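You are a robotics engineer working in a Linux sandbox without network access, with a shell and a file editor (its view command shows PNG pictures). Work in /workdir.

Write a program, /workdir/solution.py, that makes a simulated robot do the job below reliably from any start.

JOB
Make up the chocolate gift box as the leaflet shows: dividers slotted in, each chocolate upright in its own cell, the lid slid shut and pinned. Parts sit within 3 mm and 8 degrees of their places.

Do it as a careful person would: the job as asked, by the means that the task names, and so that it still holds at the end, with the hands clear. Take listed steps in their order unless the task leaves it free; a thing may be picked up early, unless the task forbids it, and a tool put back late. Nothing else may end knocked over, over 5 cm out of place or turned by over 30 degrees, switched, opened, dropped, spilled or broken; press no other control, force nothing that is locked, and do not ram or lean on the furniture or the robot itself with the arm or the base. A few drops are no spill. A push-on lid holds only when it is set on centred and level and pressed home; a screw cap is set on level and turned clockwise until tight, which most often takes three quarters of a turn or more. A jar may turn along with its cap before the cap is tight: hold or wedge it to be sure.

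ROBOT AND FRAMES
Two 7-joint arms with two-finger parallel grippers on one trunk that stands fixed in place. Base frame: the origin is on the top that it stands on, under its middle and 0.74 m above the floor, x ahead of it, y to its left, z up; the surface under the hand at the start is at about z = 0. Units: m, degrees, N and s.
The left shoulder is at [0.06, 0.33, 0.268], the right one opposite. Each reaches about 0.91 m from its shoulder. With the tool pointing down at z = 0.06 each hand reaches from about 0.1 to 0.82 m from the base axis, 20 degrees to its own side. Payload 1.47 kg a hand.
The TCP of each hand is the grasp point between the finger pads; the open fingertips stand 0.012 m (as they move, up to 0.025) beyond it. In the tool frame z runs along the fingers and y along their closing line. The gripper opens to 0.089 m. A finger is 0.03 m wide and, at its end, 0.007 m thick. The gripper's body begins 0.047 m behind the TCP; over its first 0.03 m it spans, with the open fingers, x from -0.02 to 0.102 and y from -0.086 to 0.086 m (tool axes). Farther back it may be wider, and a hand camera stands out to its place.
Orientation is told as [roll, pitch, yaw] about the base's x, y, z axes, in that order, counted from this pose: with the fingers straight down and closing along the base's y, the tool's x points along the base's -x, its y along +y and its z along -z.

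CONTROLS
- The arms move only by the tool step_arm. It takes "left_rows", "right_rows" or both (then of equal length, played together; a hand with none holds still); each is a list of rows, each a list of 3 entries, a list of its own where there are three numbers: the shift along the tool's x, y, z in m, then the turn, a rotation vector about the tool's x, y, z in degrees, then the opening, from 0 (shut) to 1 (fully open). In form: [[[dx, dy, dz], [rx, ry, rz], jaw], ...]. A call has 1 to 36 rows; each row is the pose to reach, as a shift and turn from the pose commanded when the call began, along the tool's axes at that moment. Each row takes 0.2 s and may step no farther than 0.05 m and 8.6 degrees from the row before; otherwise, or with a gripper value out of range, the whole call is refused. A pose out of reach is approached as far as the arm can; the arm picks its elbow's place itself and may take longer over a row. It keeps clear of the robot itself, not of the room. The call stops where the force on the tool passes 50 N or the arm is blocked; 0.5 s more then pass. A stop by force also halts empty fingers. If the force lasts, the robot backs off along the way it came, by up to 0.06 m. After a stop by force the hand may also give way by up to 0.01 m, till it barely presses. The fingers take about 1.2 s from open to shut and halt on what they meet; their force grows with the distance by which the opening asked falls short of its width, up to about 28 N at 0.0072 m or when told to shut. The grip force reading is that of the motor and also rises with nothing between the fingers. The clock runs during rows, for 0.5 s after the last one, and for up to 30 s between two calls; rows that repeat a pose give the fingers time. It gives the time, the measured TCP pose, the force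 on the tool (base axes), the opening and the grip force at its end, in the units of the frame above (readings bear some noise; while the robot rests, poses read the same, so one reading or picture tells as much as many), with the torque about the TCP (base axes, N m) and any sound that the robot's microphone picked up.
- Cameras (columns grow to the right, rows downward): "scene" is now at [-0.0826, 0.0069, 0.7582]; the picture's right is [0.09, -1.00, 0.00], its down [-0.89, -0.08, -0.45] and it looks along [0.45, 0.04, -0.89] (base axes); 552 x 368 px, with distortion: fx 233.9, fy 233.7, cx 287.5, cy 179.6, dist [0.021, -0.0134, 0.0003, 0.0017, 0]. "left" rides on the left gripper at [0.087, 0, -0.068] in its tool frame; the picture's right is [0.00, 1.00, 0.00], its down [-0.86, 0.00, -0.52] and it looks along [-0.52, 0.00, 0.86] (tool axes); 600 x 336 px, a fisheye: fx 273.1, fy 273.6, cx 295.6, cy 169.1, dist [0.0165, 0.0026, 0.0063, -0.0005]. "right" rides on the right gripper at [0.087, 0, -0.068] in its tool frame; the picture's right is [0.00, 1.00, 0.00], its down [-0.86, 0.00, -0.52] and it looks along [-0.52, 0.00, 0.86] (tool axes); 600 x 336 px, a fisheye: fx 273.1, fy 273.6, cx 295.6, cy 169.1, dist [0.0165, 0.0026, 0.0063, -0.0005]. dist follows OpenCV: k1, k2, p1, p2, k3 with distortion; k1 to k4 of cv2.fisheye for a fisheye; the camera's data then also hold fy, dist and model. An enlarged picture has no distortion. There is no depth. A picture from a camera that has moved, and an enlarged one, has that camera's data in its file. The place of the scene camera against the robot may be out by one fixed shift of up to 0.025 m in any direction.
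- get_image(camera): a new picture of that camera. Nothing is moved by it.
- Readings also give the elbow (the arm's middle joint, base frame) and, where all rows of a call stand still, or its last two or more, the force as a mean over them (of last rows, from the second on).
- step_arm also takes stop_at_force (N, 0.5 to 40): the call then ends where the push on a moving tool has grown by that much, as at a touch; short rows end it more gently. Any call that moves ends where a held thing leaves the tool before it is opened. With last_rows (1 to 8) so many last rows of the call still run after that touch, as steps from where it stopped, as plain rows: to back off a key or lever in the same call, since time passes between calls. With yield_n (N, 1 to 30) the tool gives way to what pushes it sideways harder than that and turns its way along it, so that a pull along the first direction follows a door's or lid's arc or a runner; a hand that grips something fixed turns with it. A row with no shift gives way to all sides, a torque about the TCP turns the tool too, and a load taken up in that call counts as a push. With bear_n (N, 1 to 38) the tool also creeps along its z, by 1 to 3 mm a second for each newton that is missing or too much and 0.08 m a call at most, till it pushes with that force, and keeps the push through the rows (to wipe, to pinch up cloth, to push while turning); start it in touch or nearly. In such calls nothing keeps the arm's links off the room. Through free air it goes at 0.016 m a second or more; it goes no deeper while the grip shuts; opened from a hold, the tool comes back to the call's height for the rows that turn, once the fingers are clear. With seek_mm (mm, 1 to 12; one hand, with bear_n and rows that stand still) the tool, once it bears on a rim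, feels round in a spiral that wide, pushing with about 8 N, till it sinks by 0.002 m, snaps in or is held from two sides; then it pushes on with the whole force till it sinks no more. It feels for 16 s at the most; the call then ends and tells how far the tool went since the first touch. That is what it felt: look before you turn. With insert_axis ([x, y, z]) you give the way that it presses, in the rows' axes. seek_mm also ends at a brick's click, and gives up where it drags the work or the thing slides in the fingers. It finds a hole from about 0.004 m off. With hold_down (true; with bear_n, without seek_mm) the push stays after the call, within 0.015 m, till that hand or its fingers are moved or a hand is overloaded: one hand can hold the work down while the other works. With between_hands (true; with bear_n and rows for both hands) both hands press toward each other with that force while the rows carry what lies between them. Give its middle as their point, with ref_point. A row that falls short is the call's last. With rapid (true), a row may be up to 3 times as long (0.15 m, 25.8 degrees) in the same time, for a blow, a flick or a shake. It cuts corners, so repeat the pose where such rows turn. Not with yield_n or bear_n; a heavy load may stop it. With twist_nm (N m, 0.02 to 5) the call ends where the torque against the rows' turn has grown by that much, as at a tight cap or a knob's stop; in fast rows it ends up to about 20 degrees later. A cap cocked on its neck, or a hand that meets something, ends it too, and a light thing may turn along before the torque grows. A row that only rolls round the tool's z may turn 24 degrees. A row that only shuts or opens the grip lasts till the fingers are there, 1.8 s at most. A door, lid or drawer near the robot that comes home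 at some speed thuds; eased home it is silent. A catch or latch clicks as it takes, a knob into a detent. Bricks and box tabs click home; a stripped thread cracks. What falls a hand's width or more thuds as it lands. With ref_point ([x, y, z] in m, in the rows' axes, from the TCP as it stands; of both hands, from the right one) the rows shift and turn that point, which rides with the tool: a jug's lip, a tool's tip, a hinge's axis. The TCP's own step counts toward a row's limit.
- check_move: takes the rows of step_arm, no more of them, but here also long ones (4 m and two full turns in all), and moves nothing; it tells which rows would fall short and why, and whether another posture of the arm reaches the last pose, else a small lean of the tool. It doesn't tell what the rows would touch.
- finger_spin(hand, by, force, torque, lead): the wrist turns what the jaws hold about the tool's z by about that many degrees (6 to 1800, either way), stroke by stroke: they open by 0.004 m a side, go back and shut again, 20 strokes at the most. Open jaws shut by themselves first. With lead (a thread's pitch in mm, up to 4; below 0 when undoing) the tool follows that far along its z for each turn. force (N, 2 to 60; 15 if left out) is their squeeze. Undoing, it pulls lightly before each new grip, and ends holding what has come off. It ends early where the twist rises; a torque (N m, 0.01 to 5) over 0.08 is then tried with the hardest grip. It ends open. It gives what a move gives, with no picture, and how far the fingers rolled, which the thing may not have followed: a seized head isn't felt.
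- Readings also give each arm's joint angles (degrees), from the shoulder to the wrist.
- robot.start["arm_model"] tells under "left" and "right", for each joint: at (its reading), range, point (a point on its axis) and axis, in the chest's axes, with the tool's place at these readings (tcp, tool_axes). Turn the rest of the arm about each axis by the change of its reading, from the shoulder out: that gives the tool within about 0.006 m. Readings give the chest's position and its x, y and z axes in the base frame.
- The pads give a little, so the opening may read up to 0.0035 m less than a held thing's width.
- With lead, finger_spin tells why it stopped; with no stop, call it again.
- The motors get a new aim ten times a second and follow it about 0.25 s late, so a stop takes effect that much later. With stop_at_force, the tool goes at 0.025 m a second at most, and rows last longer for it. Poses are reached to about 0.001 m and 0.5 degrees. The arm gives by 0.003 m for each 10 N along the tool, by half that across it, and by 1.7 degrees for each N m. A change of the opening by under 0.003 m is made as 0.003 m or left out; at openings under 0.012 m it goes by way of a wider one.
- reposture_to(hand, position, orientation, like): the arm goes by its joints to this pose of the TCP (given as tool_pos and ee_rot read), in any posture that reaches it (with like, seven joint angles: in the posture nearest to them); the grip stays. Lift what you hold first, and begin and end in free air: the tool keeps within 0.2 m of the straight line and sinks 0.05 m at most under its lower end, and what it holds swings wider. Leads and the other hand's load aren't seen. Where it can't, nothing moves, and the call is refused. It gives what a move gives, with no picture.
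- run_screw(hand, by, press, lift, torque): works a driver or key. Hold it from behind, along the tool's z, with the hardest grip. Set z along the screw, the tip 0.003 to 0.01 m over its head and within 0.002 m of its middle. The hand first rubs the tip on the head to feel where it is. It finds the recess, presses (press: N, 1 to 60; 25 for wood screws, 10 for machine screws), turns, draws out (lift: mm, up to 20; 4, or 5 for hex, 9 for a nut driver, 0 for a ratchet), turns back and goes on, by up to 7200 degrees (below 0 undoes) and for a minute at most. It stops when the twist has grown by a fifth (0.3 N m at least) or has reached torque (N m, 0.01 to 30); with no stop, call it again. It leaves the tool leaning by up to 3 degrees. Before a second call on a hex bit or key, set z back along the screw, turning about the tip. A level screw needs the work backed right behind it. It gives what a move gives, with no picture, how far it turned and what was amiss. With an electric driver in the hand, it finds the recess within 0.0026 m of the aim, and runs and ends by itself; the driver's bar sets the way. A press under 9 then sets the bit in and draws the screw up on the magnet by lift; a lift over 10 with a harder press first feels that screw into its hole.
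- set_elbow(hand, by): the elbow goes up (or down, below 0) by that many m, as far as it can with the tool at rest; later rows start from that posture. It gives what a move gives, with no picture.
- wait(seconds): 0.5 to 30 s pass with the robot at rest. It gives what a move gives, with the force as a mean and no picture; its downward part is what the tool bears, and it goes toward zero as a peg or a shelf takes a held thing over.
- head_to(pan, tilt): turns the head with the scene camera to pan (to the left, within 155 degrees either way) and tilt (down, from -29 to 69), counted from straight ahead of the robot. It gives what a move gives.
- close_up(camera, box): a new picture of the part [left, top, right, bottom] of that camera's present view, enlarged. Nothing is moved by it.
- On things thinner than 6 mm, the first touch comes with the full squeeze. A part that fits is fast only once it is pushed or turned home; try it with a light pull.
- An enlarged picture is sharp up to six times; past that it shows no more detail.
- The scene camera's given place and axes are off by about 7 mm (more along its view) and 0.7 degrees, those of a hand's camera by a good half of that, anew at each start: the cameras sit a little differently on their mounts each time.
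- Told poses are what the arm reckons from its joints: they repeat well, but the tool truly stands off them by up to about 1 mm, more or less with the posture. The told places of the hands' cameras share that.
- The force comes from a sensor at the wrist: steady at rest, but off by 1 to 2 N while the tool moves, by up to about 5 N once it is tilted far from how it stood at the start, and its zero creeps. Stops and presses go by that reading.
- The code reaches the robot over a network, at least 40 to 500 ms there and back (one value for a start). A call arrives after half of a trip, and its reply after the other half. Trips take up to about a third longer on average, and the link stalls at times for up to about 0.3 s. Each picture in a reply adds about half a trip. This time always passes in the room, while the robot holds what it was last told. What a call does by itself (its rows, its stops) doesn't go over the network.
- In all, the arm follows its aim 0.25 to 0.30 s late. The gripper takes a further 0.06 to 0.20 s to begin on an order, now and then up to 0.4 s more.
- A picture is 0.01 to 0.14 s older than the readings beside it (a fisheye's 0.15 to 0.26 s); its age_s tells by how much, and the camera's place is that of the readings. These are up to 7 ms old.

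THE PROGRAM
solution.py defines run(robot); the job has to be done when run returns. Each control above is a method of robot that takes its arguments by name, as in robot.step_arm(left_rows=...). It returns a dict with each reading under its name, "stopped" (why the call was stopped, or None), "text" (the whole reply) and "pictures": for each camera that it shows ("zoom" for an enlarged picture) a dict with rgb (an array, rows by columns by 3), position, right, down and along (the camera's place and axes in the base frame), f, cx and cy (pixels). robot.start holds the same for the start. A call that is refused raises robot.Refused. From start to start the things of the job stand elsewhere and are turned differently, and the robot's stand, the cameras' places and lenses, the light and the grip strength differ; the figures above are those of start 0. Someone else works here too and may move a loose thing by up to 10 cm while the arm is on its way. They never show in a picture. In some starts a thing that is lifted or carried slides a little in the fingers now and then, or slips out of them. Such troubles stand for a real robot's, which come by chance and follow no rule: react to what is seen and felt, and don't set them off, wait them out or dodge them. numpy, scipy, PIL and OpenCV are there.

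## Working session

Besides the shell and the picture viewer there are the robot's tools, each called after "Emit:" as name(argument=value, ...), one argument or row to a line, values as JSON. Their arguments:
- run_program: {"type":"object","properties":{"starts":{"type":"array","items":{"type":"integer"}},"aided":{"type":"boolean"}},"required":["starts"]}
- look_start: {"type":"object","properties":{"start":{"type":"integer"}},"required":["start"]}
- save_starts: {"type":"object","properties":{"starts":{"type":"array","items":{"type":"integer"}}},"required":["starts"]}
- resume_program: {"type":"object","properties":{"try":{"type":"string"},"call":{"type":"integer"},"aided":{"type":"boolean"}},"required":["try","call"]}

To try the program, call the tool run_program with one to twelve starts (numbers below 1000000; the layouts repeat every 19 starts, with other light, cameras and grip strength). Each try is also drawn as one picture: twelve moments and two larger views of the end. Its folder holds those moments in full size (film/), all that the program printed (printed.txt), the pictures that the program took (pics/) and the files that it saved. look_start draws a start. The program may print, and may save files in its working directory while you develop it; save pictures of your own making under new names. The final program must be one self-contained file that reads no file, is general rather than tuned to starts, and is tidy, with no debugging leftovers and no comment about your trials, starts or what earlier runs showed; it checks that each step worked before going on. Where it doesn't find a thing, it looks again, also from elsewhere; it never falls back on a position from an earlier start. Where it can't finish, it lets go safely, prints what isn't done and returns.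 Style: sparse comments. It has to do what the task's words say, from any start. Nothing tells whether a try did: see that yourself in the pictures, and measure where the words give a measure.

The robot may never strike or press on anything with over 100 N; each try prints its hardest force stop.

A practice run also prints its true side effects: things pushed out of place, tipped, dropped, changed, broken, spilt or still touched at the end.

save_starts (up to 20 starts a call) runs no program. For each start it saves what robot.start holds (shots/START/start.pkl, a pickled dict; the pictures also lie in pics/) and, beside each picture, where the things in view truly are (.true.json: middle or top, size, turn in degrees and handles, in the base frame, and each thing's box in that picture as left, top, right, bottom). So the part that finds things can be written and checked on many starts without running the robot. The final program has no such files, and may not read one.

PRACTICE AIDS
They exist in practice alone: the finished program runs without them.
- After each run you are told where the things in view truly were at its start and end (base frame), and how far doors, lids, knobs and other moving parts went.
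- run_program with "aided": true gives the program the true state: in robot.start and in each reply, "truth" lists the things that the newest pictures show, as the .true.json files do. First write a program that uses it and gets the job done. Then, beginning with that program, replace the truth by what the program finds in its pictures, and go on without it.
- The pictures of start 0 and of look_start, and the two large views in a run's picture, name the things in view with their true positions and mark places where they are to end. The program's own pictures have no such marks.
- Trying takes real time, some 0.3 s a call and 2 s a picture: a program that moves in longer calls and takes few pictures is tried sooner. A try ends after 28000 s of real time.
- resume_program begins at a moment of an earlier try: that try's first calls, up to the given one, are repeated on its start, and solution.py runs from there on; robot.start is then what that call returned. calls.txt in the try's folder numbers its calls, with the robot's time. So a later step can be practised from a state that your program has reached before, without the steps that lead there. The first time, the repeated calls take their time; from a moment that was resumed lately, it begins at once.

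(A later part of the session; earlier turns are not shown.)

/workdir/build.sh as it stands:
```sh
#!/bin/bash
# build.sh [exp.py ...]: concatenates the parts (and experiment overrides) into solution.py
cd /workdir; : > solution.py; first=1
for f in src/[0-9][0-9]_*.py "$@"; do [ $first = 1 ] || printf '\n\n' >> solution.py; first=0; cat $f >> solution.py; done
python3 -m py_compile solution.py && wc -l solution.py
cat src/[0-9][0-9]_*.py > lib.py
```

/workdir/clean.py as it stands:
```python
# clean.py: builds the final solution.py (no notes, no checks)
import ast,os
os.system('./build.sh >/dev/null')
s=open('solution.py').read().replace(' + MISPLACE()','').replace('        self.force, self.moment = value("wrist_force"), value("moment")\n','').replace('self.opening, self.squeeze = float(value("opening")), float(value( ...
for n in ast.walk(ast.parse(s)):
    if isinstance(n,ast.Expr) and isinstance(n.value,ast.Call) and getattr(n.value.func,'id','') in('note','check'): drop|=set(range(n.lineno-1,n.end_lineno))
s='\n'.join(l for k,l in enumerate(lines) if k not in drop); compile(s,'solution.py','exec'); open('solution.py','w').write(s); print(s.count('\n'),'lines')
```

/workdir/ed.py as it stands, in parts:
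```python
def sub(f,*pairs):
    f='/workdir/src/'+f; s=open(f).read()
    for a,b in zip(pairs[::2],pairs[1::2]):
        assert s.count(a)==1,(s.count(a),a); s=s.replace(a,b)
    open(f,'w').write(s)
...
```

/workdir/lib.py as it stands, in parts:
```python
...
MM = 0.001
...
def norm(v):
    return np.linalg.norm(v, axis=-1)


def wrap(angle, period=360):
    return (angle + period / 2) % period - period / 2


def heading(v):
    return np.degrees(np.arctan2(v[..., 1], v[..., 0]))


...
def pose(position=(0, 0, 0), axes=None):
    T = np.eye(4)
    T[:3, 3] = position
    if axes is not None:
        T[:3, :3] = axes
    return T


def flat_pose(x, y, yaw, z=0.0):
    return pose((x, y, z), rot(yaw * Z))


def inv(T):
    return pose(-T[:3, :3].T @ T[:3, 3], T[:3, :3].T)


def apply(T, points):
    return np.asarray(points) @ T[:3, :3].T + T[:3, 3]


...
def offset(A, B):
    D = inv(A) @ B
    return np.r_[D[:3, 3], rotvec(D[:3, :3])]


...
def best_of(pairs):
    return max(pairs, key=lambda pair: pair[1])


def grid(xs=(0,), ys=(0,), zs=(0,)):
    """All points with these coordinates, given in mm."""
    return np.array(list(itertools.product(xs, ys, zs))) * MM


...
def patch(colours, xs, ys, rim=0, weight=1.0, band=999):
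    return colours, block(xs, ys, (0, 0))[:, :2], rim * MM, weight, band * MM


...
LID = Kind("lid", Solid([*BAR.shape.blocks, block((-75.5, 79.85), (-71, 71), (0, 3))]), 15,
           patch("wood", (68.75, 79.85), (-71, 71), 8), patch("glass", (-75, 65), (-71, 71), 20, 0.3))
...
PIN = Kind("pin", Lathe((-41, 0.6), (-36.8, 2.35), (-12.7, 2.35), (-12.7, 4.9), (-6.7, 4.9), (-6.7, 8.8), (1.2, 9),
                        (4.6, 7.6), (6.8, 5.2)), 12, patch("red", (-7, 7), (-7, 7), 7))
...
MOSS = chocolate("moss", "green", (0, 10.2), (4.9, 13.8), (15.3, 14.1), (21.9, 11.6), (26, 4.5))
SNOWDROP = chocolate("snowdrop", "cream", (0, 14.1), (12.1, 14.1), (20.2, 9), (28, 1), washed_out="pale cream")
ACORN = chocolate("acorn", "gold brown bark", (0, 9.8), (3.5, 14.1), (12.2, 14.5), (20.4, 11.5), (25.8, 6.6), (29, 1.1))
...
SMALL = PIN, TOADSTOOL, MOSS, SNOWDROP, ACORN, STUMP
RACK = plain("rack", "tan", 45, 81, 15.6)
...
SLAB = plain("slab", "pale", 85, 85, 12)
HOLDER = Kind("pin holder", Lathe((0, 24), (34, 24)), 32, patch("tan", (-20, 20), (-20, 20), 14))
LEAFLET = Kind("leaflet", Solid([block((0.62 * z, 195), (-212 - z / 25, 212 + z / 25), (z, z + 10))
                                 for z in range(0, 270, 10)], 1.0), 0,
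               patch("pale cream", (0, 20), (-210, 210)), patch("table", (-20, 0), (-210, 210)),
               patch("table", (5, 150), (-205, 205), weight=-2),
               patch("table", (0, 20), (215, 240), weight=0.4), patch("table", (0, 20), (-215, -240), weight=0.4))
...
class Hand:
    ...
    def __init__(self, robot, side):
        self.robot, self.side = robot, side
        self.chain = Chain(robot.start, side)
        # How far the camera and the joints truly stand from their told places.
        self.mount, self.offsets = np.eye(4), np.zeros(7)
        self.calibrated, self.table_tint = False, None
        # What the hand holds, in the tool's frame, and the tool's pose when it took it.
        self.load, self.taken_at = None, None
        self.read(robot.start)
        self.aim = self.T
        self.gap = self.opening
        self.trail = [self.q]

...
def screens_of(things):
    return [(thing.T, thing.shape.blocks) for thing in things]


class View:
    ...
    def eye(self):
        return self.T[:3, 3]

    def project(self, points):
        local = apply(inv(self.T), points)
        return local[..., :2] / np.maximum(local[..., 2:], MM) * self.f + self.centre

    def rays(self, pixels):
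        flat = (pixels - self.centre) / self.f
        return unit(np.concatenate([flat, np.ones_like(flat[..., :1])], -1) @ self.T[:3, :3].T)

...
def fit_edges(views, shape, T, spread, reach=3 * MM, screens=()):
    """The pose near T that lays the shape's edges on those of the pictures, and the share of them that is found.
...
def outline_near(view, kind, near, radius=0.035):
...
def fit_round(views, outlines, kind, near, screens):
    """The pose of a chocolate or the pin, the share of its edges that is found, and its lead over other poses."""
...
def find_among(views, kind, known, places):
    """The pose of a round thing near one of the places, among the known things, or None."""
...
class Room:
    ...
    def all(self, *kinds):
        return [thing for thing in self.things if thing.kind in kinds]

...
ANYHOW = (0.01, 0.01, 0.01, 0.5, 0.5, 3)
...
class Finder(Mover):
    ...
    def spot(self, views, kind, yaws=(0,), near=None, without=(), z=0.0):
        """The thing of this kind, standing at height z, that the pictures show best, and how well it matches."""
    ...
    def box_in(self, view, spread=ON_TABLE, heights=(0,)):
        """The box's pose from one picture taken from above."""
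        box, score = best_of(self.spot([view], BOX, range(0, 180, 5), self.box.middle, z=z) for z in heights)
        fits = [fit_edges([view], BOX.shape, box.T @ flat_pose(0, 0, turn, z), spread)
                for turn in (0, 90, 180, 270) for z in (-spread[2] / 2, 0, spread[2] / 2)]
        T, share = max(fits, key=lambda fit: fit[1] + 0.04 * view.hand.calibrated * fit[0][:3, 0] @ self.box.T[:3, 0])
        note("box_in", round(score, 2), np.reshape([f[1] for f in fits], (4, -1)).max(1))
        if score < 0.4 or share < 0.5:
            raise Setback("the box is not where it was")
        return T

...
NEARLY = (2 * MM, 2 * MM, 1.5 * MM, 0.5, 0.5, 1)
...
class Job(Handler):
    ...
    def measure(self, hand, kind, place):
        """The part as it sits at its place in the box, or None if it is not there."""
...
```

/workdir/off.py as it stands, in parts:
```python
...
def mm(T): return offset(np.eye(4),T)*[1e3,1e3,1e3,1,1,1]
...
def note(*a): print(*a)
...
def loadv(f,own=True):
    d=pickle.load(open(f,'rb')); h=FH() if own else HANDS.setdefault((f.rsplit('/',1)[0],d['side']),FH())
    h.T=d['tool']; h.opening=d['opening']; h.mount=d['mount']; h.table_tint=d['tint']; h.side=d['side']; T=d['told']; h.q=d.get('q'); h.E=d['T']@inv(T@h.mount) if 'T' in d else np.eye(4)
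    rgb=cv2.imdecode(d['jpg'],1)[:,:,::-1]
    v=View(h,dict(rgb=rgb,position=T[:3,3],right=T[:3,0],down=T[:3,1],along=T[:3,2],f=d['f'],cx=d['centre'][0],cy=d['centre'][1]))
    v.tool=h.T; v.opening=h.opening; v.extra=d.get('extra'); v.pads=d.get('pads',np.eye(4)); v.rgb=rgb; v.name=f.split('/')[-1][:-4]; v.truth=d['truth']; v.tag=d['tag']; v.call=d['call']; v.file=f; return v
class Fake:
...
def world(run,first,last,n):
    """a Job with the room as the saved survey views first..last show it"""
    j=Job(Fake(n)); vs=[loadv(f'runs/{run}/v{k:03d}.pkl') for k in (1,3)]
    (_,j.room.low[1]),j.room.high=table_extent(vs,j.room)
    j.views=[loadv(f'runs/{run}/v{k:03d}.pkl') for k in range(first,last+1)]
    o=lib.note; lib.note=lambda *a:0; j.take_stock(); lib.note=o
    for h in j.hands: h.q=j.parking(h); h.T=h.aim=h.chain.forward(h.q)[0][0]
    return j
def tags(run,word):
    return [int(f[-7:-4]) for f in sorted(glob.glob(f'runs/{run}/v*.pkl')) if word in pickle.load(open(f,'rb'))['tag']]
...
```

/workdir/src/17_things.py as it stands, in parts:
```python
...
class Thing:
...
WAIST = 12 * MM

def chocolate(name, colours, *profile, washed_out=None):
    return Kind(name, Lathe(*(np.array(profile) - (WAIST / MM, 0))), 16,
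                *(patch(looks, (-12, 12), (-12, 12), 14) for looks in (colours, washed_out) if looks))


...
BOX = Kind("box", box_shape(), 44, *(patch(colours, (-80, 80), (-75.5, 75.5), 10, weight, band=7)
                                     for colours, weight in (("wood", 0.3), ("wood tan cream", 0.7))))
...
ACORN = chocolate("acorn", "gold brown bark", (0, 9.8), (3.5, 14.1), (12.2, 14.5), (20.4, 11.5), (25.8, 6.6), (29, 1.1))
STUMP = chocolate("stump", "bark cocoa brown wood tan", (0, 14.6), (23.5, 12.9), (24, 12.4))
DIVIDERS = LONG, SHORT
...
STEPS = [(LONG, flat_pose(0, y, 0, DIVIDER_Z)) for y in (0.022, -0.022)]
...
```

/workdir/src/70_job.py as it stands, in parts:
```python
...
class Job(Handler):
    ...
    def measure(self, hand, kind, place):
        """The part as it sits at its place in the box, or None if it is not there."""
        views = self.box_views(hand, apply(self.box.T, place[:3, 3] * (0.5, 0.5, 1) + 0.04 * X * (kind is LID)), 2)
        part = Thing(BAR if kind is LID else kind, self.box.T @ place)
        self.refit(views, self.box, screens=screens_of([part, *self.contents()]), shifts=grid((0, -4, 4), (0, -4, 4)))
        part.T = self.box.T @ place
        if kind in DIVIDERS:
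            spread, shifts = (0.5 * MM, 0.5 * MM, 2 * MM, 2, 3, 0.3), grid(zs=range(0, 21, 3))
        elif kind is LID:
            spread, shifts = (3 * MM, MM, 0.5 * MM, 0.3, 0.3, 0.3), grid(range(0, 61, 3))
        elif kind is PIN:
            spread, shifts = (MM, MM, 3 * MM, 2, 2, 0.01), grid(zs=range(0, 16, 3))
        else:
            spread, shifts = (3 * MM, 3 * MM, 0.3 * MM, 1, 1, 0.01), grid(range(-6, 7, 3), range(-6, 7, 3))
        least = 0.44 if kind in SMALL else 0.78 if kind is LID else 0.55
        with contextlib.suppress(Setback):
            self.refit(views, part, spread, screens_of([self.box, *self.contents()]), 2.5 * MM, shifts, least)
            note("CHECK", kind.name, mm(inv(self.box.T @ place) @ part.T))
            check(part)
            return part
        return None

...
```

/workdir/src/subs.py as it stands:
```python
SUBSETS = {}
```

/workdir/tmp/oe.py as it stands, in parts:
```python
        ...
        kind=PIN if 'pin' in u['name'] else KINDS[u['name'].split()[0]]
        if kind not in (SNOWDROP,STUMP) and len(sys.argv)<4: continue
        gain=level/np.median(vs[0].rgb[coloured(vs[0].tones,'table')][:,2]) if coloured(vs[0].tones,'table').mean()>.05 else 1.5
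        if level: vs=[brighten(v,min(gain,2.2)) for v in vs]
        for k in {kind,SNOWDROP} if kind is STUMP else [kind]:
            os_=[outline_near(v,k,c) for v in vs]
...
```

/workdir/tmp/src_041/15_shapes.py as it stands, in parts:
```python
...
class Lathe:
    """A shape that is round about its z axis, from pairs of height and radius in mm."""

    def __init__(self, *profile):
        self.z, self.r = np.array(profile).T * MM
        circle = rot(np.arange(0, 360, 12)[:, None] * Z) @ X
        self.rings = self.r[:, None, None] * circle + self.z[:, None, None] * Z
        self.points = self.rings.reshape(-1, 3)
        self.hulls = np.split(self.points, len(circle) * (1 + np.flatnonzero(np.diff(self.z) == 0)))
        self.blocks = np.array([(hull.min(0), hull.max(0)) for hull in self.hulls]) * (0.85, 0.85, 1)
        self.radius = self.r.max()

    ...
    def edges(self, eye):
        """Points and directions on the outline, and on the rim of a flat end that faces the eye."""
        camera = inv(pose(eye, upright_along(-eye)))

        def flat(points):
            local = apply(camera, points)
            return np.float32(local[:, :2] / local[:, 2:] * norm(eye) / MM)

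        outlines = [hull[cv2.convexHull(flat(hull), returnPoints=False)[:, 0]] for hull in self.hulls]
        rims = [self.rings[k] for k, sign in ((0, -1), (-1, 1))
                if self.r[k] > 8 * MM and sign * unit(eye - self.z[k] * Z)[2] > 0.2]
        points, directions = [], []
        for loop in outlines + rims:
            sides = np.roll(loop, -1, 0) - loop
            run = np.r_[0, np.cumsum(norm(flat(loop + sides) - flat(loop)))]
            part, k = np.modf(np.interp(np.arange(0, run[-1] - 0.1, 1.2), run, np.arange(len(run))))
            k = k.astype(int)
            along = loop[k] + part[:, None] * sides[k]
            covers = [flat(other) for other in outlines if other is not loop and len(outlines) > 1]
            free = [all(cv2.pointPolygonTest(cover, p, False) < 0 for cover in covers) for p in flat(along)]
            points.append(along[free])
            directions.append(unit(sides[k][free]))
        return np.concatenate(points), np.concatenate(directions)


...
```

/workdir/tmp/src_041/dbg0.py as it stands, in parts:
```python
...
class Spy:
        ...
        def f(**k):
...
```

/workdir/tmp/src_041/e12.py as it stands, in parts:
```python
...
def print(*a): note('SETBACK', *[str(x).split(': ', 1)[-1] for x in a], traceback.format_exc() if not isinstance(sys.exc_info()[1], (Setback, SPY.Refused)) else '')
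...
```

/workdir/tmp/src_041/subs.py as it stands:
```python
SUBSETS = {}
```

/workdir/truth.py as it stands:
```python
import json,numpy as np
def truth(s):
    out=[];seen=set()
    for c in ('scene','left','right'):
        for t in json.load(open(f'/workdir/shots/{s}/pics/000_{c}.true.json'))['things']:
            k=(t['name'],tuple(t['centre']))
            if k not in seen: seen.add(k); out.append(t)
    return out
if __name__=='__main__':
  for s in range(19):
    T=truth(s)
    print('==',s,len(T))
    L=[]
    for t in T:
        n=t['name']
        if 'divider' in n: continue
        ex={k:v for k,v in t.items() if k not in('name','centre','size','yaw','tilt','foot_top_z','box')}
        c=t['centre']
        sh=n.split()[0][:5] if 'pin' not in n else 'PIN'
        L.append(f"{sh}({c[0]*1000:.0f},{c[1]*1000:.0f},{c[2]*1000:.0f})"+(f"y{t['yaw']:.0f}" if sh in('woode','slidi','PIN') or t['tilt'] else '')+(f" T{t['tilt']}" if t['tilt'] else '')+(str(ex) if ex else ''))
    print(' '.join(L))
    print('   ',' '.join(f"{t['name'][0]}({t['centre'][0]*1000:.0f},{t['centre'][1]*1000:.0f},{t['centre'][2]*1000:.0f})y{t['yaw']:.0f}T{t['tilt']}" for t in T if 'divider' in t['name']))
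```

View /workdir/tmp/o.png

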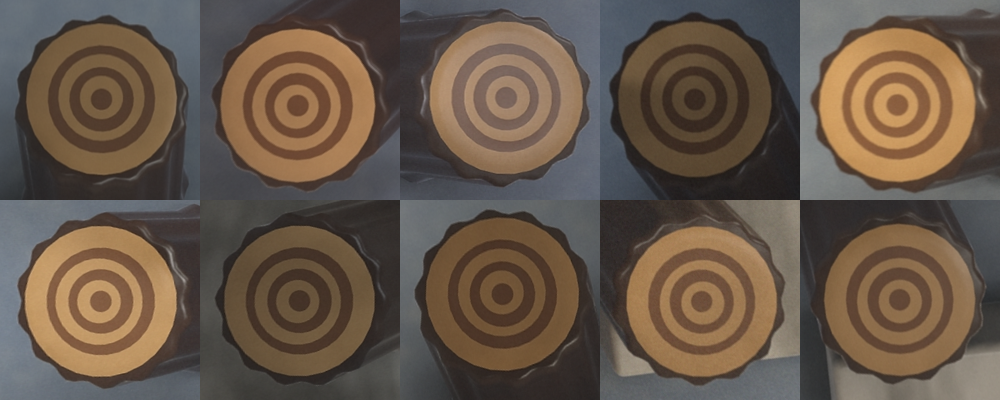

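```bash
cd /workdir && cat > tmp/e.py <<'E'
import sys; sys.path.insert(0,'/workdir')
from ed import *
sub('15_shapes.py','''from pairs of height and radius in mm."""

    def __init__(self, *profile):''','''from pairs of height and radius in mm; marks are the radii of rings on its top."""

    def __init__(self, *profile, marks=()):''','''        self.rings = self.r[:, None, None] * circle + self.z[:, None, None] * Z
        self.points = self.rings.reshape(-1, 3)
''','''        rings = self.r[:, None, None] * circle + self.z[:, None, None] * Z
        self.end_rings = [rings[0]], [r * MM * circle + self.z[-1] * Z for r in marks] or [rings[-1]]
        self.points = rings.reshape(-1, 3)
''','and on the rim of a flat end','and on the rings of a flat end','''        rims = [self.rings[k] for k, sign in ((0, -1), (-1, 1))
''','''        rims = [ring for k, sign in ((0, -1), (-1, 1)) for ring in self.end_rings[k]
''')
sub('17_things.py','*profile, washed_out=None):','*profile, marks=(), washed_out=None):','(WAIST / MM, 0))), 16,','(WAIST / MM, 0)), marks=marks), 16,',
'(23.5, 12.9), (24, 12.4))','(23.5, 12.9), (24, 12.4), marks=(11.3, 8))')
E
python3 tmp/e.py; grep -n "\.rings" src/[0-9]*.py; python3 subs.py; cat > tmp/ms.py <<'E'
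# measure() of stumps, present and absent: ms.py runglob
from off import *
lib.note=lambda *a:0
V={m:chocolate('s','bark',(0,14.6),(23.5,12.9),(24,12.4),marks=m).shape for m in ((),(11.3,),(11.3,8),(11.3,8,4.8))}
for r in sorted(glob.glob('runs/'+sys.argv[1])):
    t=tags(r[5:],'measure box_views'); np_=na=0
    for a,b in zip(t[::2],t[1::2]):
        if b!=a+1: continue
        vs=[loadv(f'{r}/v{k:03d}.pkl') for k in (a,b)]; tr=vs[1].truth
        u=[u for u in tr if 'box' in u['name']][0]; B0=flat_pose(*u['centre'][:2],u['yaw'])
        if any('lid' in u['name'] and u['centre'][2]>.04 for u in tr): continue
        ray=vs[0].rays(vs[0].size/2); aim=apply(inv(B0),vs[0].eye+ray*(.0171-vs[0].eye[2])/ray[2])
        k=min(range(13),key=lambda k:norm(STEPS[k][1][:2,3]/2-aim[:2]))
        if k<4: continue
        inside=[(u,apply(inv(B0),u['centre'])) for u in tr if 'chocolate' in u['name'] and 'box' not in u['name']]
        todo=[]
        if STEPS[k][0] is STUMP and np_<3: todo=[k]
        elif k==8 and na<1: todo=[11]
        if not todo: continue
        known=[Thing(kd,B0@pl) for i,(kd,pl) in enumerate(STEPS[:13]) if i not in todo and (i<4 or any(norm((p-pl[:3,3])[:2])<.01 for _,p in inside))]
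        B,_=fit_edges(vs,BOX.shape,B0,NEARLY,screens=screens_of(known)); known=[Thing(x.kind,B@inv(B0)@x.T) for x in known]+[Thing(BOX,B)]
        pl=STEPS[todo[0]][1]; there=[p for u,p in inside if norm((p-pl[:3,3])[:2])<.012]
        if there: np_+=1
        else: na+=1
        res=[]
        for m,sh in V.items():
            T,s=max([fit_edges(vs,sh,B@pl@pose(x),(3*MM,3*MM,.3*MM,1,1,.01),2.5*MM,screens_of(known)) for x in grid(range(-6,7,3),range(-6,7,3))],key=lambda f:f[1]-10*norm(offset(B@pl,f[0])[:3]))
            res+=[s,*((inv(B)@T)[:2,3]-(there[0][:2] if there else pl[:2,3]))*1e3]
        print(r[14:],a,'P' if there else 'A',*['%.2f'%x for x in res],flush=True)
E
(OMP_NUM_THREADS=1 timeout 560 python3 tmp/ms.py '043_*' > tmp/a.txt 2>&1 & OMP_NUM_THREADS=1 timeout 560 python3 tmp/ms.py '040_*' > tmp/b.txt 2>&1; wait); tail -3 tmp/a.txt; cat > tmp/y.py <<'E'
import numpy as np
L=[l.split() for f in 'ab' for l in open(f'tmp/{f}.txt')]
for w in 'PA':
    A=np.array([l[3:] for l in L if l[2]==w],float).reshape(-1,4,3); print(w,len(A))
    for k in range(4): e=np.hypot(*A[:,k,1:].T); print('  share',np.sort(A[:,k,0])[[0,1,2,len(A)//2,-2,-1]],'err rms %.2f max %.2f'%(np.sqrt((e**2).mean()),e.max()))
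E
python3 tmp/y.py
```

```text
2429 solution.py
281 152 A 0.34 3.52 -4.65 0.29 -2.94 4.64 0.20 0.82 0.26 0.23 0.41 -3.38
281 170 P 0.75 -0.59 0.38 0.83 -0.54 0.43 0.87 -0.55 0.45 0.88 -0.55 0.45
281 192 P 0.61 0.28 0.50 0.86 -0.41 0.43 0.89 -0.42 0.43 0.91 -0.42 0.43
P 63
  share [0.51 0.51 0.55 0.65 0.8  0.82] err rms 1.04 max 2.16
  share [0.69 0.71 0.72 0.82 0.89 0.92] err rms 0.69 max 1.51
  share [0.77 0.78 0.78 0.86 0.92 0.94] err rms 0.69 max 1.53
  share [0.69 0.8  0.81 0.88 0.95 0.95] err rms 0.69 max 1.65
A 24
  share [0.14 0.18 0.19 0.24 0.37 0.38] err rms 5.69 max 8.02
  share [0.11 0.14 0.14 0.2  0.33 0.41] err rms 5.44 max 8.27
  share [0.09 0.1  0.1  0.16 0.25 0.3 ] err rms 3.83 max 7.29
  share [0.06 0.07 0.08 0.14 0.26 0.28] err rms 3.30 max 7.15
```

```bash
cd /workdir && cat > tmp/e.py <<'E'
import sys; sys.path.insert(0,'/workdir')
from ed import *
sub('70_job.py','least = 0.44 if kind in SMALL else 0.78 if kind is LID else 0.55','least = {SNOWDROP: 0.44, PIN: 0.44, ACORN: 0.5, MOSS: 0.62, LID: 0.78}.get(kind, 0.55)')
E
python3 tmp/e.py; python3 subs.py
sed -i 's/if kind not in (SNOWDROP,STUMP) and len(sys.argv)<4: continue/if kind is not STUMP: continue/; s/for k in {kind,SNOWDROP} if kind is STUMP else \[kind\]:/for k in [kind]:/' tmp/oe.py
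(OMP_NUM_THREADS=1 timeout 560 python3 tmp/oe.py 0 '03[2458]' > tmp/oe1.txt 2>&1 & OMP_NUM_THREADS=1 timeout 560 python3 tmp/oe.py 0 '04[03]' > tmp/oe2.txt 2>&1; wait); cat tmp/oe[12].txt | wc -l; cat tmp/oe[12].txt | grep -v "tilt [0-3]/0 ACCEPT"; cat tmp/oe[12].txt | grep ACCEPT | sed 's/.*err //' | sort -n | tail -3; grep -l "STRAY stump" runs/*/log.txt; grep -h -B1 "STRAY stump" runs/03[5-9]*/log.txt | cut -c1-100 | head -20
```

```text
2429 solution.py
140
173 100 2 g0.0  stump  share 0.87 lead 0.68 err 0.9 tilt 95/94 ACCEPT
200 70 2 g0.0 slab stump  share 0.48 lead 0.13 err 13.1 tilt 4/0 
201 96 2 g0.0 slab stump  share 0.31 lead 0.03 err 3.5 tilt 113/0 
205 95 2 g0.0  stump  share 0.88 lead 0.49 err 1.0 tilt 28/28 ACCEPT
211 73 2 g0.0  stump  share 0.84 lead 0.40 err 1.4 tilt 95/94 ACCEPT
216 110 2 g0.0  stump  share 0.80 lead 0.17 err 0.7 tilt 1/0 
34 120 2 g0.0  stump  share 0.89 lead 0.49 err 0.8 tilt 27/28 ACCEPT
233 63 2 g0.0  stump  share 0.88 lead 0.18 err 0.8 tilt 0/0 
235 60 2 g0.0  stump  share 0.88 lead 0.21 err 0.6 tilt 1/0 
243 105 2 g0.0  stump  share 0.88 lead 0.44 err 0.8 tilt 27/28 ACCEPT
249 105 2 g0.0  stump  share 0.88 lead 0.54 err 0.9 tilt 95/94 ACCEPT
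251 72 2 g0.0  stump  share 0.77 lead 0.22 err 0.4 tilt 2/0 
276 106 2 g0.0 slab stump  share 0.54 lead 0.10 err 8.0 tilt 5/0 
281 166 2 g0.0  stump  share 0.88 lead 0.35 err 0.7 tilt 27/28 ACCEPT
1.5 tilt 1/0 ACCEPT
1.7 tilt 0/0 ACCEPT
1.7 tilt 0/0 ACCEPT
runs/035_start19/log.txt
runs/035_start27/log.txt
runs/036_start19/log.txt
runs/036_start21/log.txt
runs/036_start30/log.txt
runs/036_start33/log.txt
1988 1843 among 0.57
1988 1843 STRAY stump [  0.01 -39.77  18.09] 94
--
2057 1892 among 0.62
2057 1892 STRAY stump [ -0.02 -39.72  17.81] 95
--
2128 1942 among 0.65
2128 1943 STRAY stump [  0.02 -39.71  17.8 ] 95
--
2638 2354 among 0.45
2638 2354 STRAY stump [-57.02 -52.01  37.78] 68
--
2705 2415 among 0.44
2705 2415 STRAY stump [-57.29 -54.35  35.94] 73
--
2755 2459 among 0.44
2755 2459 STRAY stump [-57.51 -52.27  37.35] 67
--
 828  997 among 0.6
 828  997 STRAY stump [34.35 33.25 33.74] 55
```

```bash
cd /workdir && cat > tmp/x.py <<'E'
from off import *
out=[]; lib.note=lambda *a:out.append(a)
new=STUMP.shape; old=chocolate('s','bark',(0,14.6),(23.5,12.9),(24,12.4)).shape
for run,k in (('034_start200',70),('034_start201',96),('034_start216',110),('038_start233',63),('038_start235',60),('040_start251',72),('043_start276',106)):
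    vs=[loadv(f'runs/{run}/v{i:03d}.pkl') for i in (k,k+1)]
    u=min([u for u in vs[0].truth if 'stump' in u['name']],key=lambda u:norm(vs[0].project(np.array(u['centre']))-vs[0].size/2)); c=np.array(u['centre'])
    res=[]
    for near in (c,np.r_[c[:2],.016]):
        for sh in (old,new):
            STUMP.shape=sh; T,s,l=fit_round(vs,[outline_near(v,STUMP,near) for v in vs],STUMP,near,[]); res.append('%.2f/%.2f/%.1f'%(s,l,norm(Thing(STUMP,T).middle-c)*1e3))
    print(run,k,res,flush=True)
for r in sorted(glob.glob('runs/03[56]_*')):
    t=tags(r[5:],'stray_in_box'); n=0
    for g in np.reshape(t[:len(t)//4*4],(-1,4))[::2][:4]:
        vs=[loadv(f'{r}/v{k:03d}.pkl') for k in g]; tr=vs[-1].truth
        u=[u for u in tr if 'box' in u['name']][0]; B0=flat_pose(*u['centre'][:2],u['yaw'])
        if any('lid' in u['name'] and u['centre'][2]>.04 for u in tr): continue
        ins=[(u,apply(inv(B0),u['centre'])) for u in tr if 'box' not in u['name']]
        home=lambda u,p,kd,pl:kd.name in u['name'] and norm(p-pl[:3,3])<.006 and u['tilt']<8
        B,_=fit_edges(vs,BOX.shape,B0,NEARLY); known=[Thing(BOX,B)]+[Thing(kd,B@pl) for kd,pl in STEPS[:13] if any(home(u,p,kd,pl) for u,p in ins)]
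        st=[u for u,p in ins if 'stump' in u['name'] and abs(p[:2]).max()<.08 and not any(home(u,p,kd,pl) for kd,pl in STEPS)]
        if not st and n: continue
        n+=1; res=[]
        for sh in (old,new):
            STUMP.shape=sh; T=find_among(vs,STUMP,known,apply(B,grid(range(-78,79,2),range(-74,75,2),range(12,56,2))))
            res.append((float(out[-1][1]),float(out[-1][2]),None if T is None else round(norm(T[:3,3]-st[0]['centre'])*1e3) if st else 'FALSE',None if T is None else round(Thing(STUMP,T).tilt)))
        print(r[5:],g[0],st[0]['tilt'] if st else 'none',res,flush=True)
E
timeout 570 python3 tmp/x.py
```

```text
034_start200 70 ['0.54/0.02/11.0', '0.47/0.12/13.1', '0.84/0.48/0.3', '0.88/0.47/0.5']
034_start201 96 ['0.36/0.01/3.7', '0.35/0.03/3.7', '0.84/0.55/0.7', '0.89/0.61/1.0']
034_start216 110 ['0.82/0.23/0.7', '0.82/0.20/0.7', '0.82/0.30/0.7', '0.80/0.29/0.7']
038_start233 63 ['0.84/0.24/0.7', '0.88/0.20/0.8', '0.84/0.31/0.7', '0.88/0.35/0.8']
038_start235 60 ['0.83/0.17/0.5', '0.88/0.30/0.6', '0.86/0.27/0.2', '0.88/0.39/0.6']
040_start251 72 ['0.85/0.29/0.5', '0.77/0.22/0.4', '0.85/0.28/0.5', '0.76/0.19/0.4']
043_start276 106 ['0.55/0.01/7.1', '0.52/0.13/8.9', '0.87/0.49/0.3', '0.90/0.55/0.5']
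035_start19 61 none [(0.7, 0.63, 'FALSE', 144), (0.7, 0.64, 'FALSE', 144)]
035_start25 77 none [(0.46, 0.29, None, None), (0.45, 0.3, None, None)]
035_start27 65 none [(0.44, 0.36, None, None), (0.43, 0.39, None, None)]
035_start31 122 none [(0.43, 0.31, None, None), (0.43, 0.3, None, None)]
035_start34 64 none [(0.53, 0.62, 'FALSE', 96), (0.52, 0.65, 'FALSE', 96)]
035_start36 77 none [(0.52, 0.46, 'FALSE', 6), (0.49, 0.38, None, None)]
036_start19 75 none [(0.61, 0.62, 'FALSE', 91), (0.61, 0.59, 'FALSE', 91)]
036_start21 76 94 [(0.58, 0.85, 1, 95), (0.58, 0.88, 1, 95)]
036_start21 84 94 [(0.73, 0.9, 0, 95), (0.73, 0.91, 0, 95)]
036_start21 92 94 [(0.53, 0.51, 2, 94), (0.49, 0.57, 2, 82)]
036_start21 110 94 [(0.73, 0.91, 1, 95), (0.74, 0.91, 1, 95)]
036_start22 60 none [(0.59, 0.71, 'FALSE', 6), (0.49, 0.51, 'FALSE', 143)]
036_start24 74 none [(0.43, 0.3, None, None), (0.43, 0.26, None, None)]
036_start28 59 none [(0.51, 0.45, 'FALSE', 146), (0.51, 0.5, 'FALSE', 109)]
036_start30 73 94 [(0.53, 0.45, 1, 106), (0.53, 0.46, 14, 83)]
036_start30 92 94 [(0.56, 0.56, 3, 86), (0.54, 0.46, 15, 83)]
036_start30 100 94 [(0.74, 0.78, 0, 95), (0.75, 0.79, 0, 94)]
036_start30 119 94 [(0.73, 0.78, 1, 95), (0.76, 0.8, 1, 94)]
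036_start33 60 none [(0.49, 0.62, 'FALSE', 6), (0.43, 0.36, None, None)]
036_start33 125 94 [(0.76, 0.72, 1, 94), (0.78, 0.82, 1, 94)]
036_start33 133 94 [(0.74, 0.69, 1, 96), (0.68, 0.78, 1, 94)]
036_start36 64 none [(0.53, 0.45, 'FALSE', 13), (0.51, 0.43, 'FALSE', 172)]
```

```bash
cd /workdir && cat > tmp/x.py <<'E'
from off import *
lib.note=lambda *a:0
j=Job(Fake(0))
def trial(v):
    u=[u for u in v.truth if 'box' in u['name']][0]; j.box=Thing(BOX,flat_pose(*u['centre'][:2],u['yaw'])); v.hand.calibrated=False
    box,score=best_of(j.spot([v],BOX,range(0,180,5),j.box.middle,z=z) for z in np.arange(-0.024,0.025,0.006))
    T,share=best_of([fit_edges([v],BOX.shape,box.T@flat_pose(0,0,turn,z),ANYHOW) for turn in (0,90,180,270) for z in (-.005,0,.005)])
    if share>.6: return '%.2f'%share
    t=time.time(); T2,s2=best_of(fit_edges([v],BOX.shape,T@pose(x),ANYHOW) for x in grid((0,-3,3),(0,-3,3)))
    return '%.2f -> %.2f dyaw %.0f (%.1fs)'%(share,s2,wrap(heading(T2[:3,0])-u['yaw']),time.time()-t)
new=BOX.patches
for s in (272,277,280):
    for k in tags(f'043_start{s}','calibrate')[6:]:
        v=loadv(f'runs/043_start{s}/v{k:03d}.pkl')
        if v.T[2,2]>-.95 or np.median(v.rgb.max(2))<215: continue
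        BOX.patches=new; a=trial(v); BOX.patches=(patch('wood',(-80,80),(-75.5,75.5),10,band=7),); print(s,k,a,'| wood only',trial(v),flush=True)
E
timeout 570 python3 tmp/x.py
```

```text
272 15 0.47 -> 0.80 dyaw 0 (0.9s) | wood only 0.37 -> 0.37 dyaw -90 (0.9s)
272 29 0.83 | wood only 0.48 -> 0.48 dyaw 0 (0.9s)
277 15 0.85 | wood only 0.85
277 17 0.88 | wood only 0.53 -> 0.53 dyaw 0 (0.9s)
277 24 0.85 | wood only 0.85
277 25 0.56 -> 0.88 dyaw 0 (0.9s) | wood only 0.51 -> 0.52 dyaw 0 (0.9s)
277 32 0.86 | wood only 0.53 -> 0.53 dyaw -0 (0.9s)
277 33 0.89 | wood only 0.56 -> 0.89 dyaw -0 (0.9s)
277 40 0.85 | wood only 0.54 -> 0.54 dyaw -0 (1.0s)
277 41 0.88 | wood only 0.56 -> 0.88 dyaw -0 (1.2s)
277 48 0.86 | wood only 0.51 -> 0.51 dyaw -0 (1.3s)
277 49 0.54 -> 0.90 dyaw -0 (1.1s) | wood only 0.52 -> 0.55 dyaw -0 (0.9s)
277 56 0.87 | wood only 0.87
277 57 0.52 -> 0.88 dyaw -0 (0.9s) | wood only 0.41 -> 0.50 dyaw -0 (0.8s)
277 64 0.86 | wood only 0.53 -> 0.52 dyaw -0 (0.8s)
277 65 0.89 | wood only 0.54 -> 0.54 dyaw -0 (0.8s)
277 71 0.89 | wood only 0.89
277 72 0.86 | wood only 0.86
277 73 0.86 | wood only 0.53 -> 0.53 dyaw 0 (0.8s)
280 15 0.82 | wood only 0.48 -> 0.48 dyaw 0 (0.8s)
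280 21 0.82 | wood only 0.48 -> 0.49 dyaw 0 (0.8s)
280 27 0.81 | wood only 0.49 -> 0.49 dyaw 0 (0.8s)
280 33 0.82 | wood only 0.49 -> 0.49 dyaw 0 (0.8s)
280 39 0.48 -> 0.49 dyaw 0 (0.8s) | wood only 0.48 -> 0.48 dyaw 0 (0.8s)
280 45 0.82 | wood only 0.48 -> 0.48 dyaw 0 (0.9s)
280 46 0.82 | wood only 0.82
280 47 0.84 | wood only 0.50 -> 0.50 dyaw 0 (0.9s)
280 53 0.83 | wood only 0.51 -> 0.50 dyaw 0 (0.9s)
280 55 0.42 -> 0.43 dyaw -90 (0.9s) | wood only 0.42 -> 0.42 dyaw -90 (0.9s)
280 61 0.83 | wood only 0.51 -> 0.50 dyaw 0 (0.9s)
280 62 0.84 | wood only 0.84
280 63 0.49 -> 0.48 dyaw 0 (0.8s) | wood only 0.39 -> 0.40 dyaw 0 (0.8s)
```

```bash
cd /workdir && cat > tmp/e.py <<'E'
import sys; sys.path.insert(0,'/workdir')
from ed import *
sub('50_find.py','''        note("box_in", round(score, 2), np.reshape([f[1] for f in fits], (4, -1)).max(1))
''','''        note("box_in", round(score, 2), np.reshape([f[1] for f in fits], (4, -1)).max(1))
        if share < 0.6:
            T, share = best_of(fit_edges([view], BOX.shape, T @ pose(by), spread) for by in grid((0, -3, 3), (0, -3, 3)))
''')
E
python3 tmp/e.py; python3 subs.py; cat > tmp/sv5.py <<'E'
# survey regression on five-view surveys: python3 tmp/sv5.py libfile runglob
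import sys,importlib.util
spec=importlib.util.spec_from_file_location('lib',sys.argv[1]); lib=importlib.util.module_from_spec(spec); sys.modules['lib']=lib; spec.loader.exec_module(lib)
from off import *
for r in sorted(glob.glob('runs/'+sys.argv[2])):
    run=r[5:]; t=tags(run,'overview'); G=[t[i:i+5] for i in range(0,len(t)-4,5) if t[i+4]==t[i]+4]
    for ks in G[:1]+G[1:][-1:]:
        j=world(run,ks[0],ks[4],int(run.split('start')[1])%19); tr={}
        for v in j.views:
            for u in v.truth: tr[u['name'],tuple(np.round(u['centre'],2))]=u
        out=['BOX?']*int(all(norm((j.box.middle-u['centre'])[:2])>.02 for u in tr.values() if 'box' in u['name']))+['no '+k.name for k in (LEAFLET,RACK,LID,SLAB,HOLDER) if not j.room.all(k)]
        tr=[u for u in tr.values() if (('chocolate' in u['name'] and 'box' not in u['name']) or 'lock pin' in u['name']) and abs(apply(inv(j.box.T),u['centre'])[:2]).max()>.08]
        found=j.room.all(*SMALL)
        for u in tr:
            c=[t for t in found if norm((t.T[:3,3]-u['centre'])[:2])<.03]
            if not c: out.append('MISS '+u['name'][:9])
            elif not any(t.kind.name in u['name'] for t in c): out.append(f"KIND {u['name'][:9]}>{c[0].kind.name}")
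        f=[t.kind.name[:2] for t in found if all(norm((t.T[:3,3]-u['centre'])[:2])>.03 for u in tr)]
        if out or f: print(run[9:],ks[0],*out,'false:',*f,flush=True)
E
(OMP_NUM_THREADS=1 timeout 575 python3 tmp/sv5.py tmp/lib_041.py '04[03]_*' > tmp/a.txt 2>&1 & OMP_NUM_THREADS=1 timeout 575 python3 tmp/sv5.py lib.py '04[03]_*' > tmp/b.txt 2>&1; wait); cat tmp/a.txt; echo NEW; cat tmp/b.txt
```

```text
2431 solution.py
270 4 no pin holder false: st sn sn sn sn sn sn sn sn sn sn sn
270 151 no pin holder false: st sn sn sn sn sn sn sn sn sn sn sn
271 4 no pin holder false: mo sn sn sn sn sn sn sn sn sn sn sn sn
271 145 false: sn sn sn sn sn sn sn sn sn sn sn sn
272 4 false: sn sn sn sn sn sn sn sn sn sn
272 106 false: sn sn sn sn sn
273 4 false: sn sn sn
274 4 no pin holder false: st ac sn sn sn sn sn sn sn sn sn sn
274 60 false: sn sn sn sn sn sn sn sn sn sn sn
275 4 false: sn sn sn sn sn sn sn sn sn sn sn sn
275 85 false: sn sn sn sn sn sn sn sn sn sn sn sn
277 4 no pin holder false: st sn sn sn sn sn sn sn sn sn sn sn sn
277 66 no pin holder false: sn sn sn sn sn sn sn sn sn sn sn sn sn
278 143 no lid false:
279 4 no pin holder MISS snowdrop  false: mo mo sn sn sn sn sn sn sn sn sn sn sn sn
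279 68 false: sn sn sn sn sn sn sn
280 4 false: sn sn sn sn sn sn sn sn sn sn sn sn
280 56 false: sn sn sn sn sn sn sn sn sn sn sn sn
281 4 false: ac sn sn sn sn sn sn sn sn sn sn sn
281 75 false: mo mo sn sn sn sn sn sn sn sn sn sn sn sn
NEW
270 4 no pin holder false: st sn sn sn sn sn sn sn sn sn sn sn
270 151 no pin holder false: st sn sn
271 4 no pin holder false: mo sn sn sn sn sn sn sn sn sn sn
274 4 no pin holder false: ac sn sn sn sn sn sn sn sn sn sn
274 60 false: sn sn sn sn sn sn sn sn sn sn sn
275 4 false: sn sn sn sn sn sn sn sn sn sn sn sn
275 85 false: sn sn sn sn sn sn
277 4 no pin holder false: st sn sn sn sn sn sn
277 66 no pin holder false: sn sn sn sn sn sn sn sn
278 143 no lid false:
279 4 no pin holder MISS snowdrop  false: mo mo sn sn sn sn sn sn sn sn sn sn sn sn
280 4 false: sn sn sn sn sn sn
280 56 false: sn sn sn sn sn sn sn sn sn sn sn sn
281 4 false: ac sn
281 75 false: mo mo
```

```bash
cd /workdir && python3 clean.py && python3 tmp/lint.py; diff tmp/final_041.py solution.py; awk 'length>130' solution.py | wc -l; awk '{print length}' tmp/final_041.py | sort -n | tail -1; awk '{print length}' solution.py | sort -n | tail -3; cat tmp/judge.py
```

```text
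2329 lines
unused local seat_divider {'place'}
unused local slide_lid {'kind'}
unused local set_pin {'kind'}
unused local cost {'side'}
unused attrs set()
undefined set()
longest 130 0
173c173
<     """A shape that is round about its z axis, from pairs of height and radius in mm."""
---
>     """A shape that is round about its z axis, from pairs of height and radius in mm; marks are the radii of rings on its top."""
175c175
<     def __init__(self, *profile):
---
>     def __init__(self, *profile, marks=()):
178,179c178,180
<         self.rings = self.r[:, None, None] * circle + self.z[:, None, None] * Z
<         self.points = self.rings.reshape(-1, 3)
---
>         rings = self.r[:, None, None] * circle + self.z[:, None, None] * Z
>         self.end_rings = [rings[0]], [r * MM * circle + self.z[-1] * Z for r in marks] or [rings[-1]]
>         self.points = rings.reshape(-1, 3)
195c196
<         """Points and directions on the outline, and on the rim of a flat end that faces the eye."""
---
>         """Points and directions on the outline, and on the rings of a flat end that faces the eye."""
203c204
<         rims = [self.rings[k] for k, sign in ((0, -1), (-1, 1))
---
>         rims = [ring for k, sign in ((0, -1), (-1, 1)) for ring in self.end_rings[k]
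334,335c335,337
< def chocolate(name, colours, *profile):
<     return Kind(name, Lathe(*(np.array(profile) - (WAIST / MM, 0))), 16, patch(colours, (-12, 12), (-12, 12), 14))
---
> def chocolate(name, colours, *profile, marks=(), washed_out=None):
>     return Kind(name, Lathe(*(np.array(profile) - (WAIST / MM, 0)), marks=marks), 16,
>                 *(patch(looks, (-12, 12), (-12, 12), 14) for looks in (colours, washed_out) if looks))
344c346,347
< BOX = Kind("box", box_shape(), 44, patch("wood", (-80, 80), (-75.5, 75.5), 10, band=7))
---
> BOX = Kind("box", box_shape(), 44, *(patch(colours, (-80, 80), (-75.5, 75.5), 10, weight, band=7)
>                                      for colours, weight in (("wood", 0.3), ("wood tan cream", 0.7))))
354c357
< SNOWDROP = chocolate("snowdrop", "cream", (0, 14.1), (12.1, 14.1), (20.2, 9), (28, 1))
---
> SNOWDROP = chocolate("snowdrop", "cream", (0, 14.1), (12.1, 14.1), (20.2, 9), (28, 1), washed_out="pale cream")
356c359
< STUMP = chocolate("stump", "bark cocoa brown wood tan", (0, 14.6), (23.5, 12.9), (24, 12.4))
---
> STUMP = chocolate("stump", "bark cocoa brown wood tan", (0, 14.6), (23.5, 12.9), (24, 12.4), marks=(11.3, 8))
652c655,657
<         tones[(self.image.max(2) > math.log(253)) & (self.image.min(2) > math.log(225)), :2] = 0
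---
>         washed_out = (self.image.max(2) > math.log(253)) & (self.image.min(2) > math.log(225))
>         still_blue = coloured(tones, "table") & (self.image[..., 0] < math.log(250))
>         tones[washed_out & ~still_blue, :2] = 0
853,857c858,863
<     T, score = Mosaic([view], near[2], near - radius, near + radius, MM).best_match(kind.patches)
<     rays = outline(view, kind.colours, T[:3, 3] + near[2] * Z, kind.shape.radius) if score > 0.2 else None
<     if rays is None:
<         raise Setback(f"the {kind.name} is not where it was")
<     return rays
---
>     mosaic = Mosaic([view], near[2], near - radius, near + radius, MM)
>     for looks in kind.patches:
>         T, score = mosaic.best_match([looks])
>         if score > 0.2 and (rays := outline(view, looks[0], T[:3, 3] + near[2] * Z, kind.shape.radius)) is not None:
>             return rays
>     return None
1307a1314,1315
>         if share < 0.6:
>             T, share = best_of(fit_edges([view], BOX.shape, T @ pose(by), spread) for by in grid((0, -3, 3), (0, -3, 3)))
1409c1417
<         """Finds the pose of a chocolate or the pin from close pictures, taken from different sides."""
---
>         """Finds the pose of a chocolate or the pin from close pictures, taken from different sides; tells whether that worked."""
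1422a1431,1432
>             if outlines[-1] is None:
>                 break
1427,1428c1437,1447
<                     return
<         raise Setback(f"the pictures of the {thing.kind.name} disagree")
---
>                     return True
>         return False
> 
>     def make_out(self, things):
>         """The first of these round things whose pose one of the hands can find."""
>         for thing in things:
>             for hand in self.hands_for(thing.middle):
>                 with contextlib.suppress(NoWay):
>                     if self.inspect(hand, thing):
>                         return thing
>         raise Setback(f"the {things[0].kind.name} cannot be made out where it was seen")
1701,1702c1720,1721
<     def take_upright(self, thing, final_grips, other_grips, tilt_cost):
<         """Takes up a round thing by one of its final grips, first setting it down anew for as long as none is possible."""
---
>     def take_upright(self, things, final_grips, other_grips, tilt_cost):
>         """Takes up one of these round things by a final grip, first setting it down anew for as long as none is possible."""
1704c1723
<             self.with_either_hand(thing, lambda hand: self.inspect(hand, thing))
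---
>             thing = self.make_out(things)
1710a1730
>             things = [thing]
1791c1811
<         """The thing of this kind that lies most freely, or another one after two attempts."""
---
>         """Things of this kind, more with each attempt: first the one that lies most freely, or another after two attempts."""
1796c1816,1817
<         return things[self.attempt // 2 % len(things)]
---
>         first = self.attempt // 2 % len(things)
>         return (things[first:] + things[:first])[:1 + 2 * self.attempt]
1877c1898
<         rack = self.loose(RACK)
---
>         rack = self.loose(RACK)[0]
1887c1908
<         room, hand, rack = self.room, rack_view.hand, self.loose(RACK)
---
>         room, hand, rack = self.room, rack_view.hand, self.loose(RACK)[0]
2056c2077
<         lid = self.loose(LID)
---
>         lid = self.loose(LID)[0]
2234c2255
<         least = 0.44 if kind in SMALL else 0.78 if kind is LID else 0.55
---
>         least = {SNOWDROP: 0.44, PIN: 0.44, ACORN: 0.5, MOSS: 0.62, LID: 0.78}.get(kind, 0.55)
0
130
130
130
130
import sys,numpy as np
# per line: start | box x y yaw | 15 parts x y in the order of the reply
P={'L':[(0,22),(0,-22)],'S':[(23.5,0),(-23.5,0)],'m':[(47,0),(-47,-44)],'t':[(-47,44),(0,-44)],'s':[(0,44),(47,-44)],'n':[(47,44),(-47,0)],'a':[(0,0)],'D':[(2.2,0)],'P':[(74.3,0)]}
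for l in open(sys.argv[1]):
    v=np.array(l.split(),float); a=np.radians(v[3]); R=np.array([[np.cos(a),np.sin(a)],[-np.sin(a),np.cos(a)]])
    q=(v[4:].reshape(15,2)-v[1:3])@R.T; e=[]; used=set()
    for k,p in zip('LLSSmtsnamtsnDP',q):
        d=np.linalg.norm(p-np.array(P[k]),axis=1); e.append(d.min()); used.add((k,d.argmin()))
    print(int(v[0]),'places filled',len(used),'dividers %.1f chocolates %.1f lid %.1f pin %.1f'%(max(e[:4]),max(e[4:13]),e[13],e[14]))
```

```bash
cd /workdir && cp solution.py tmp/final_044.py && rm -rf tmp/src_044 && cp -r src tmp/src_044
```

```text
(no output)
```

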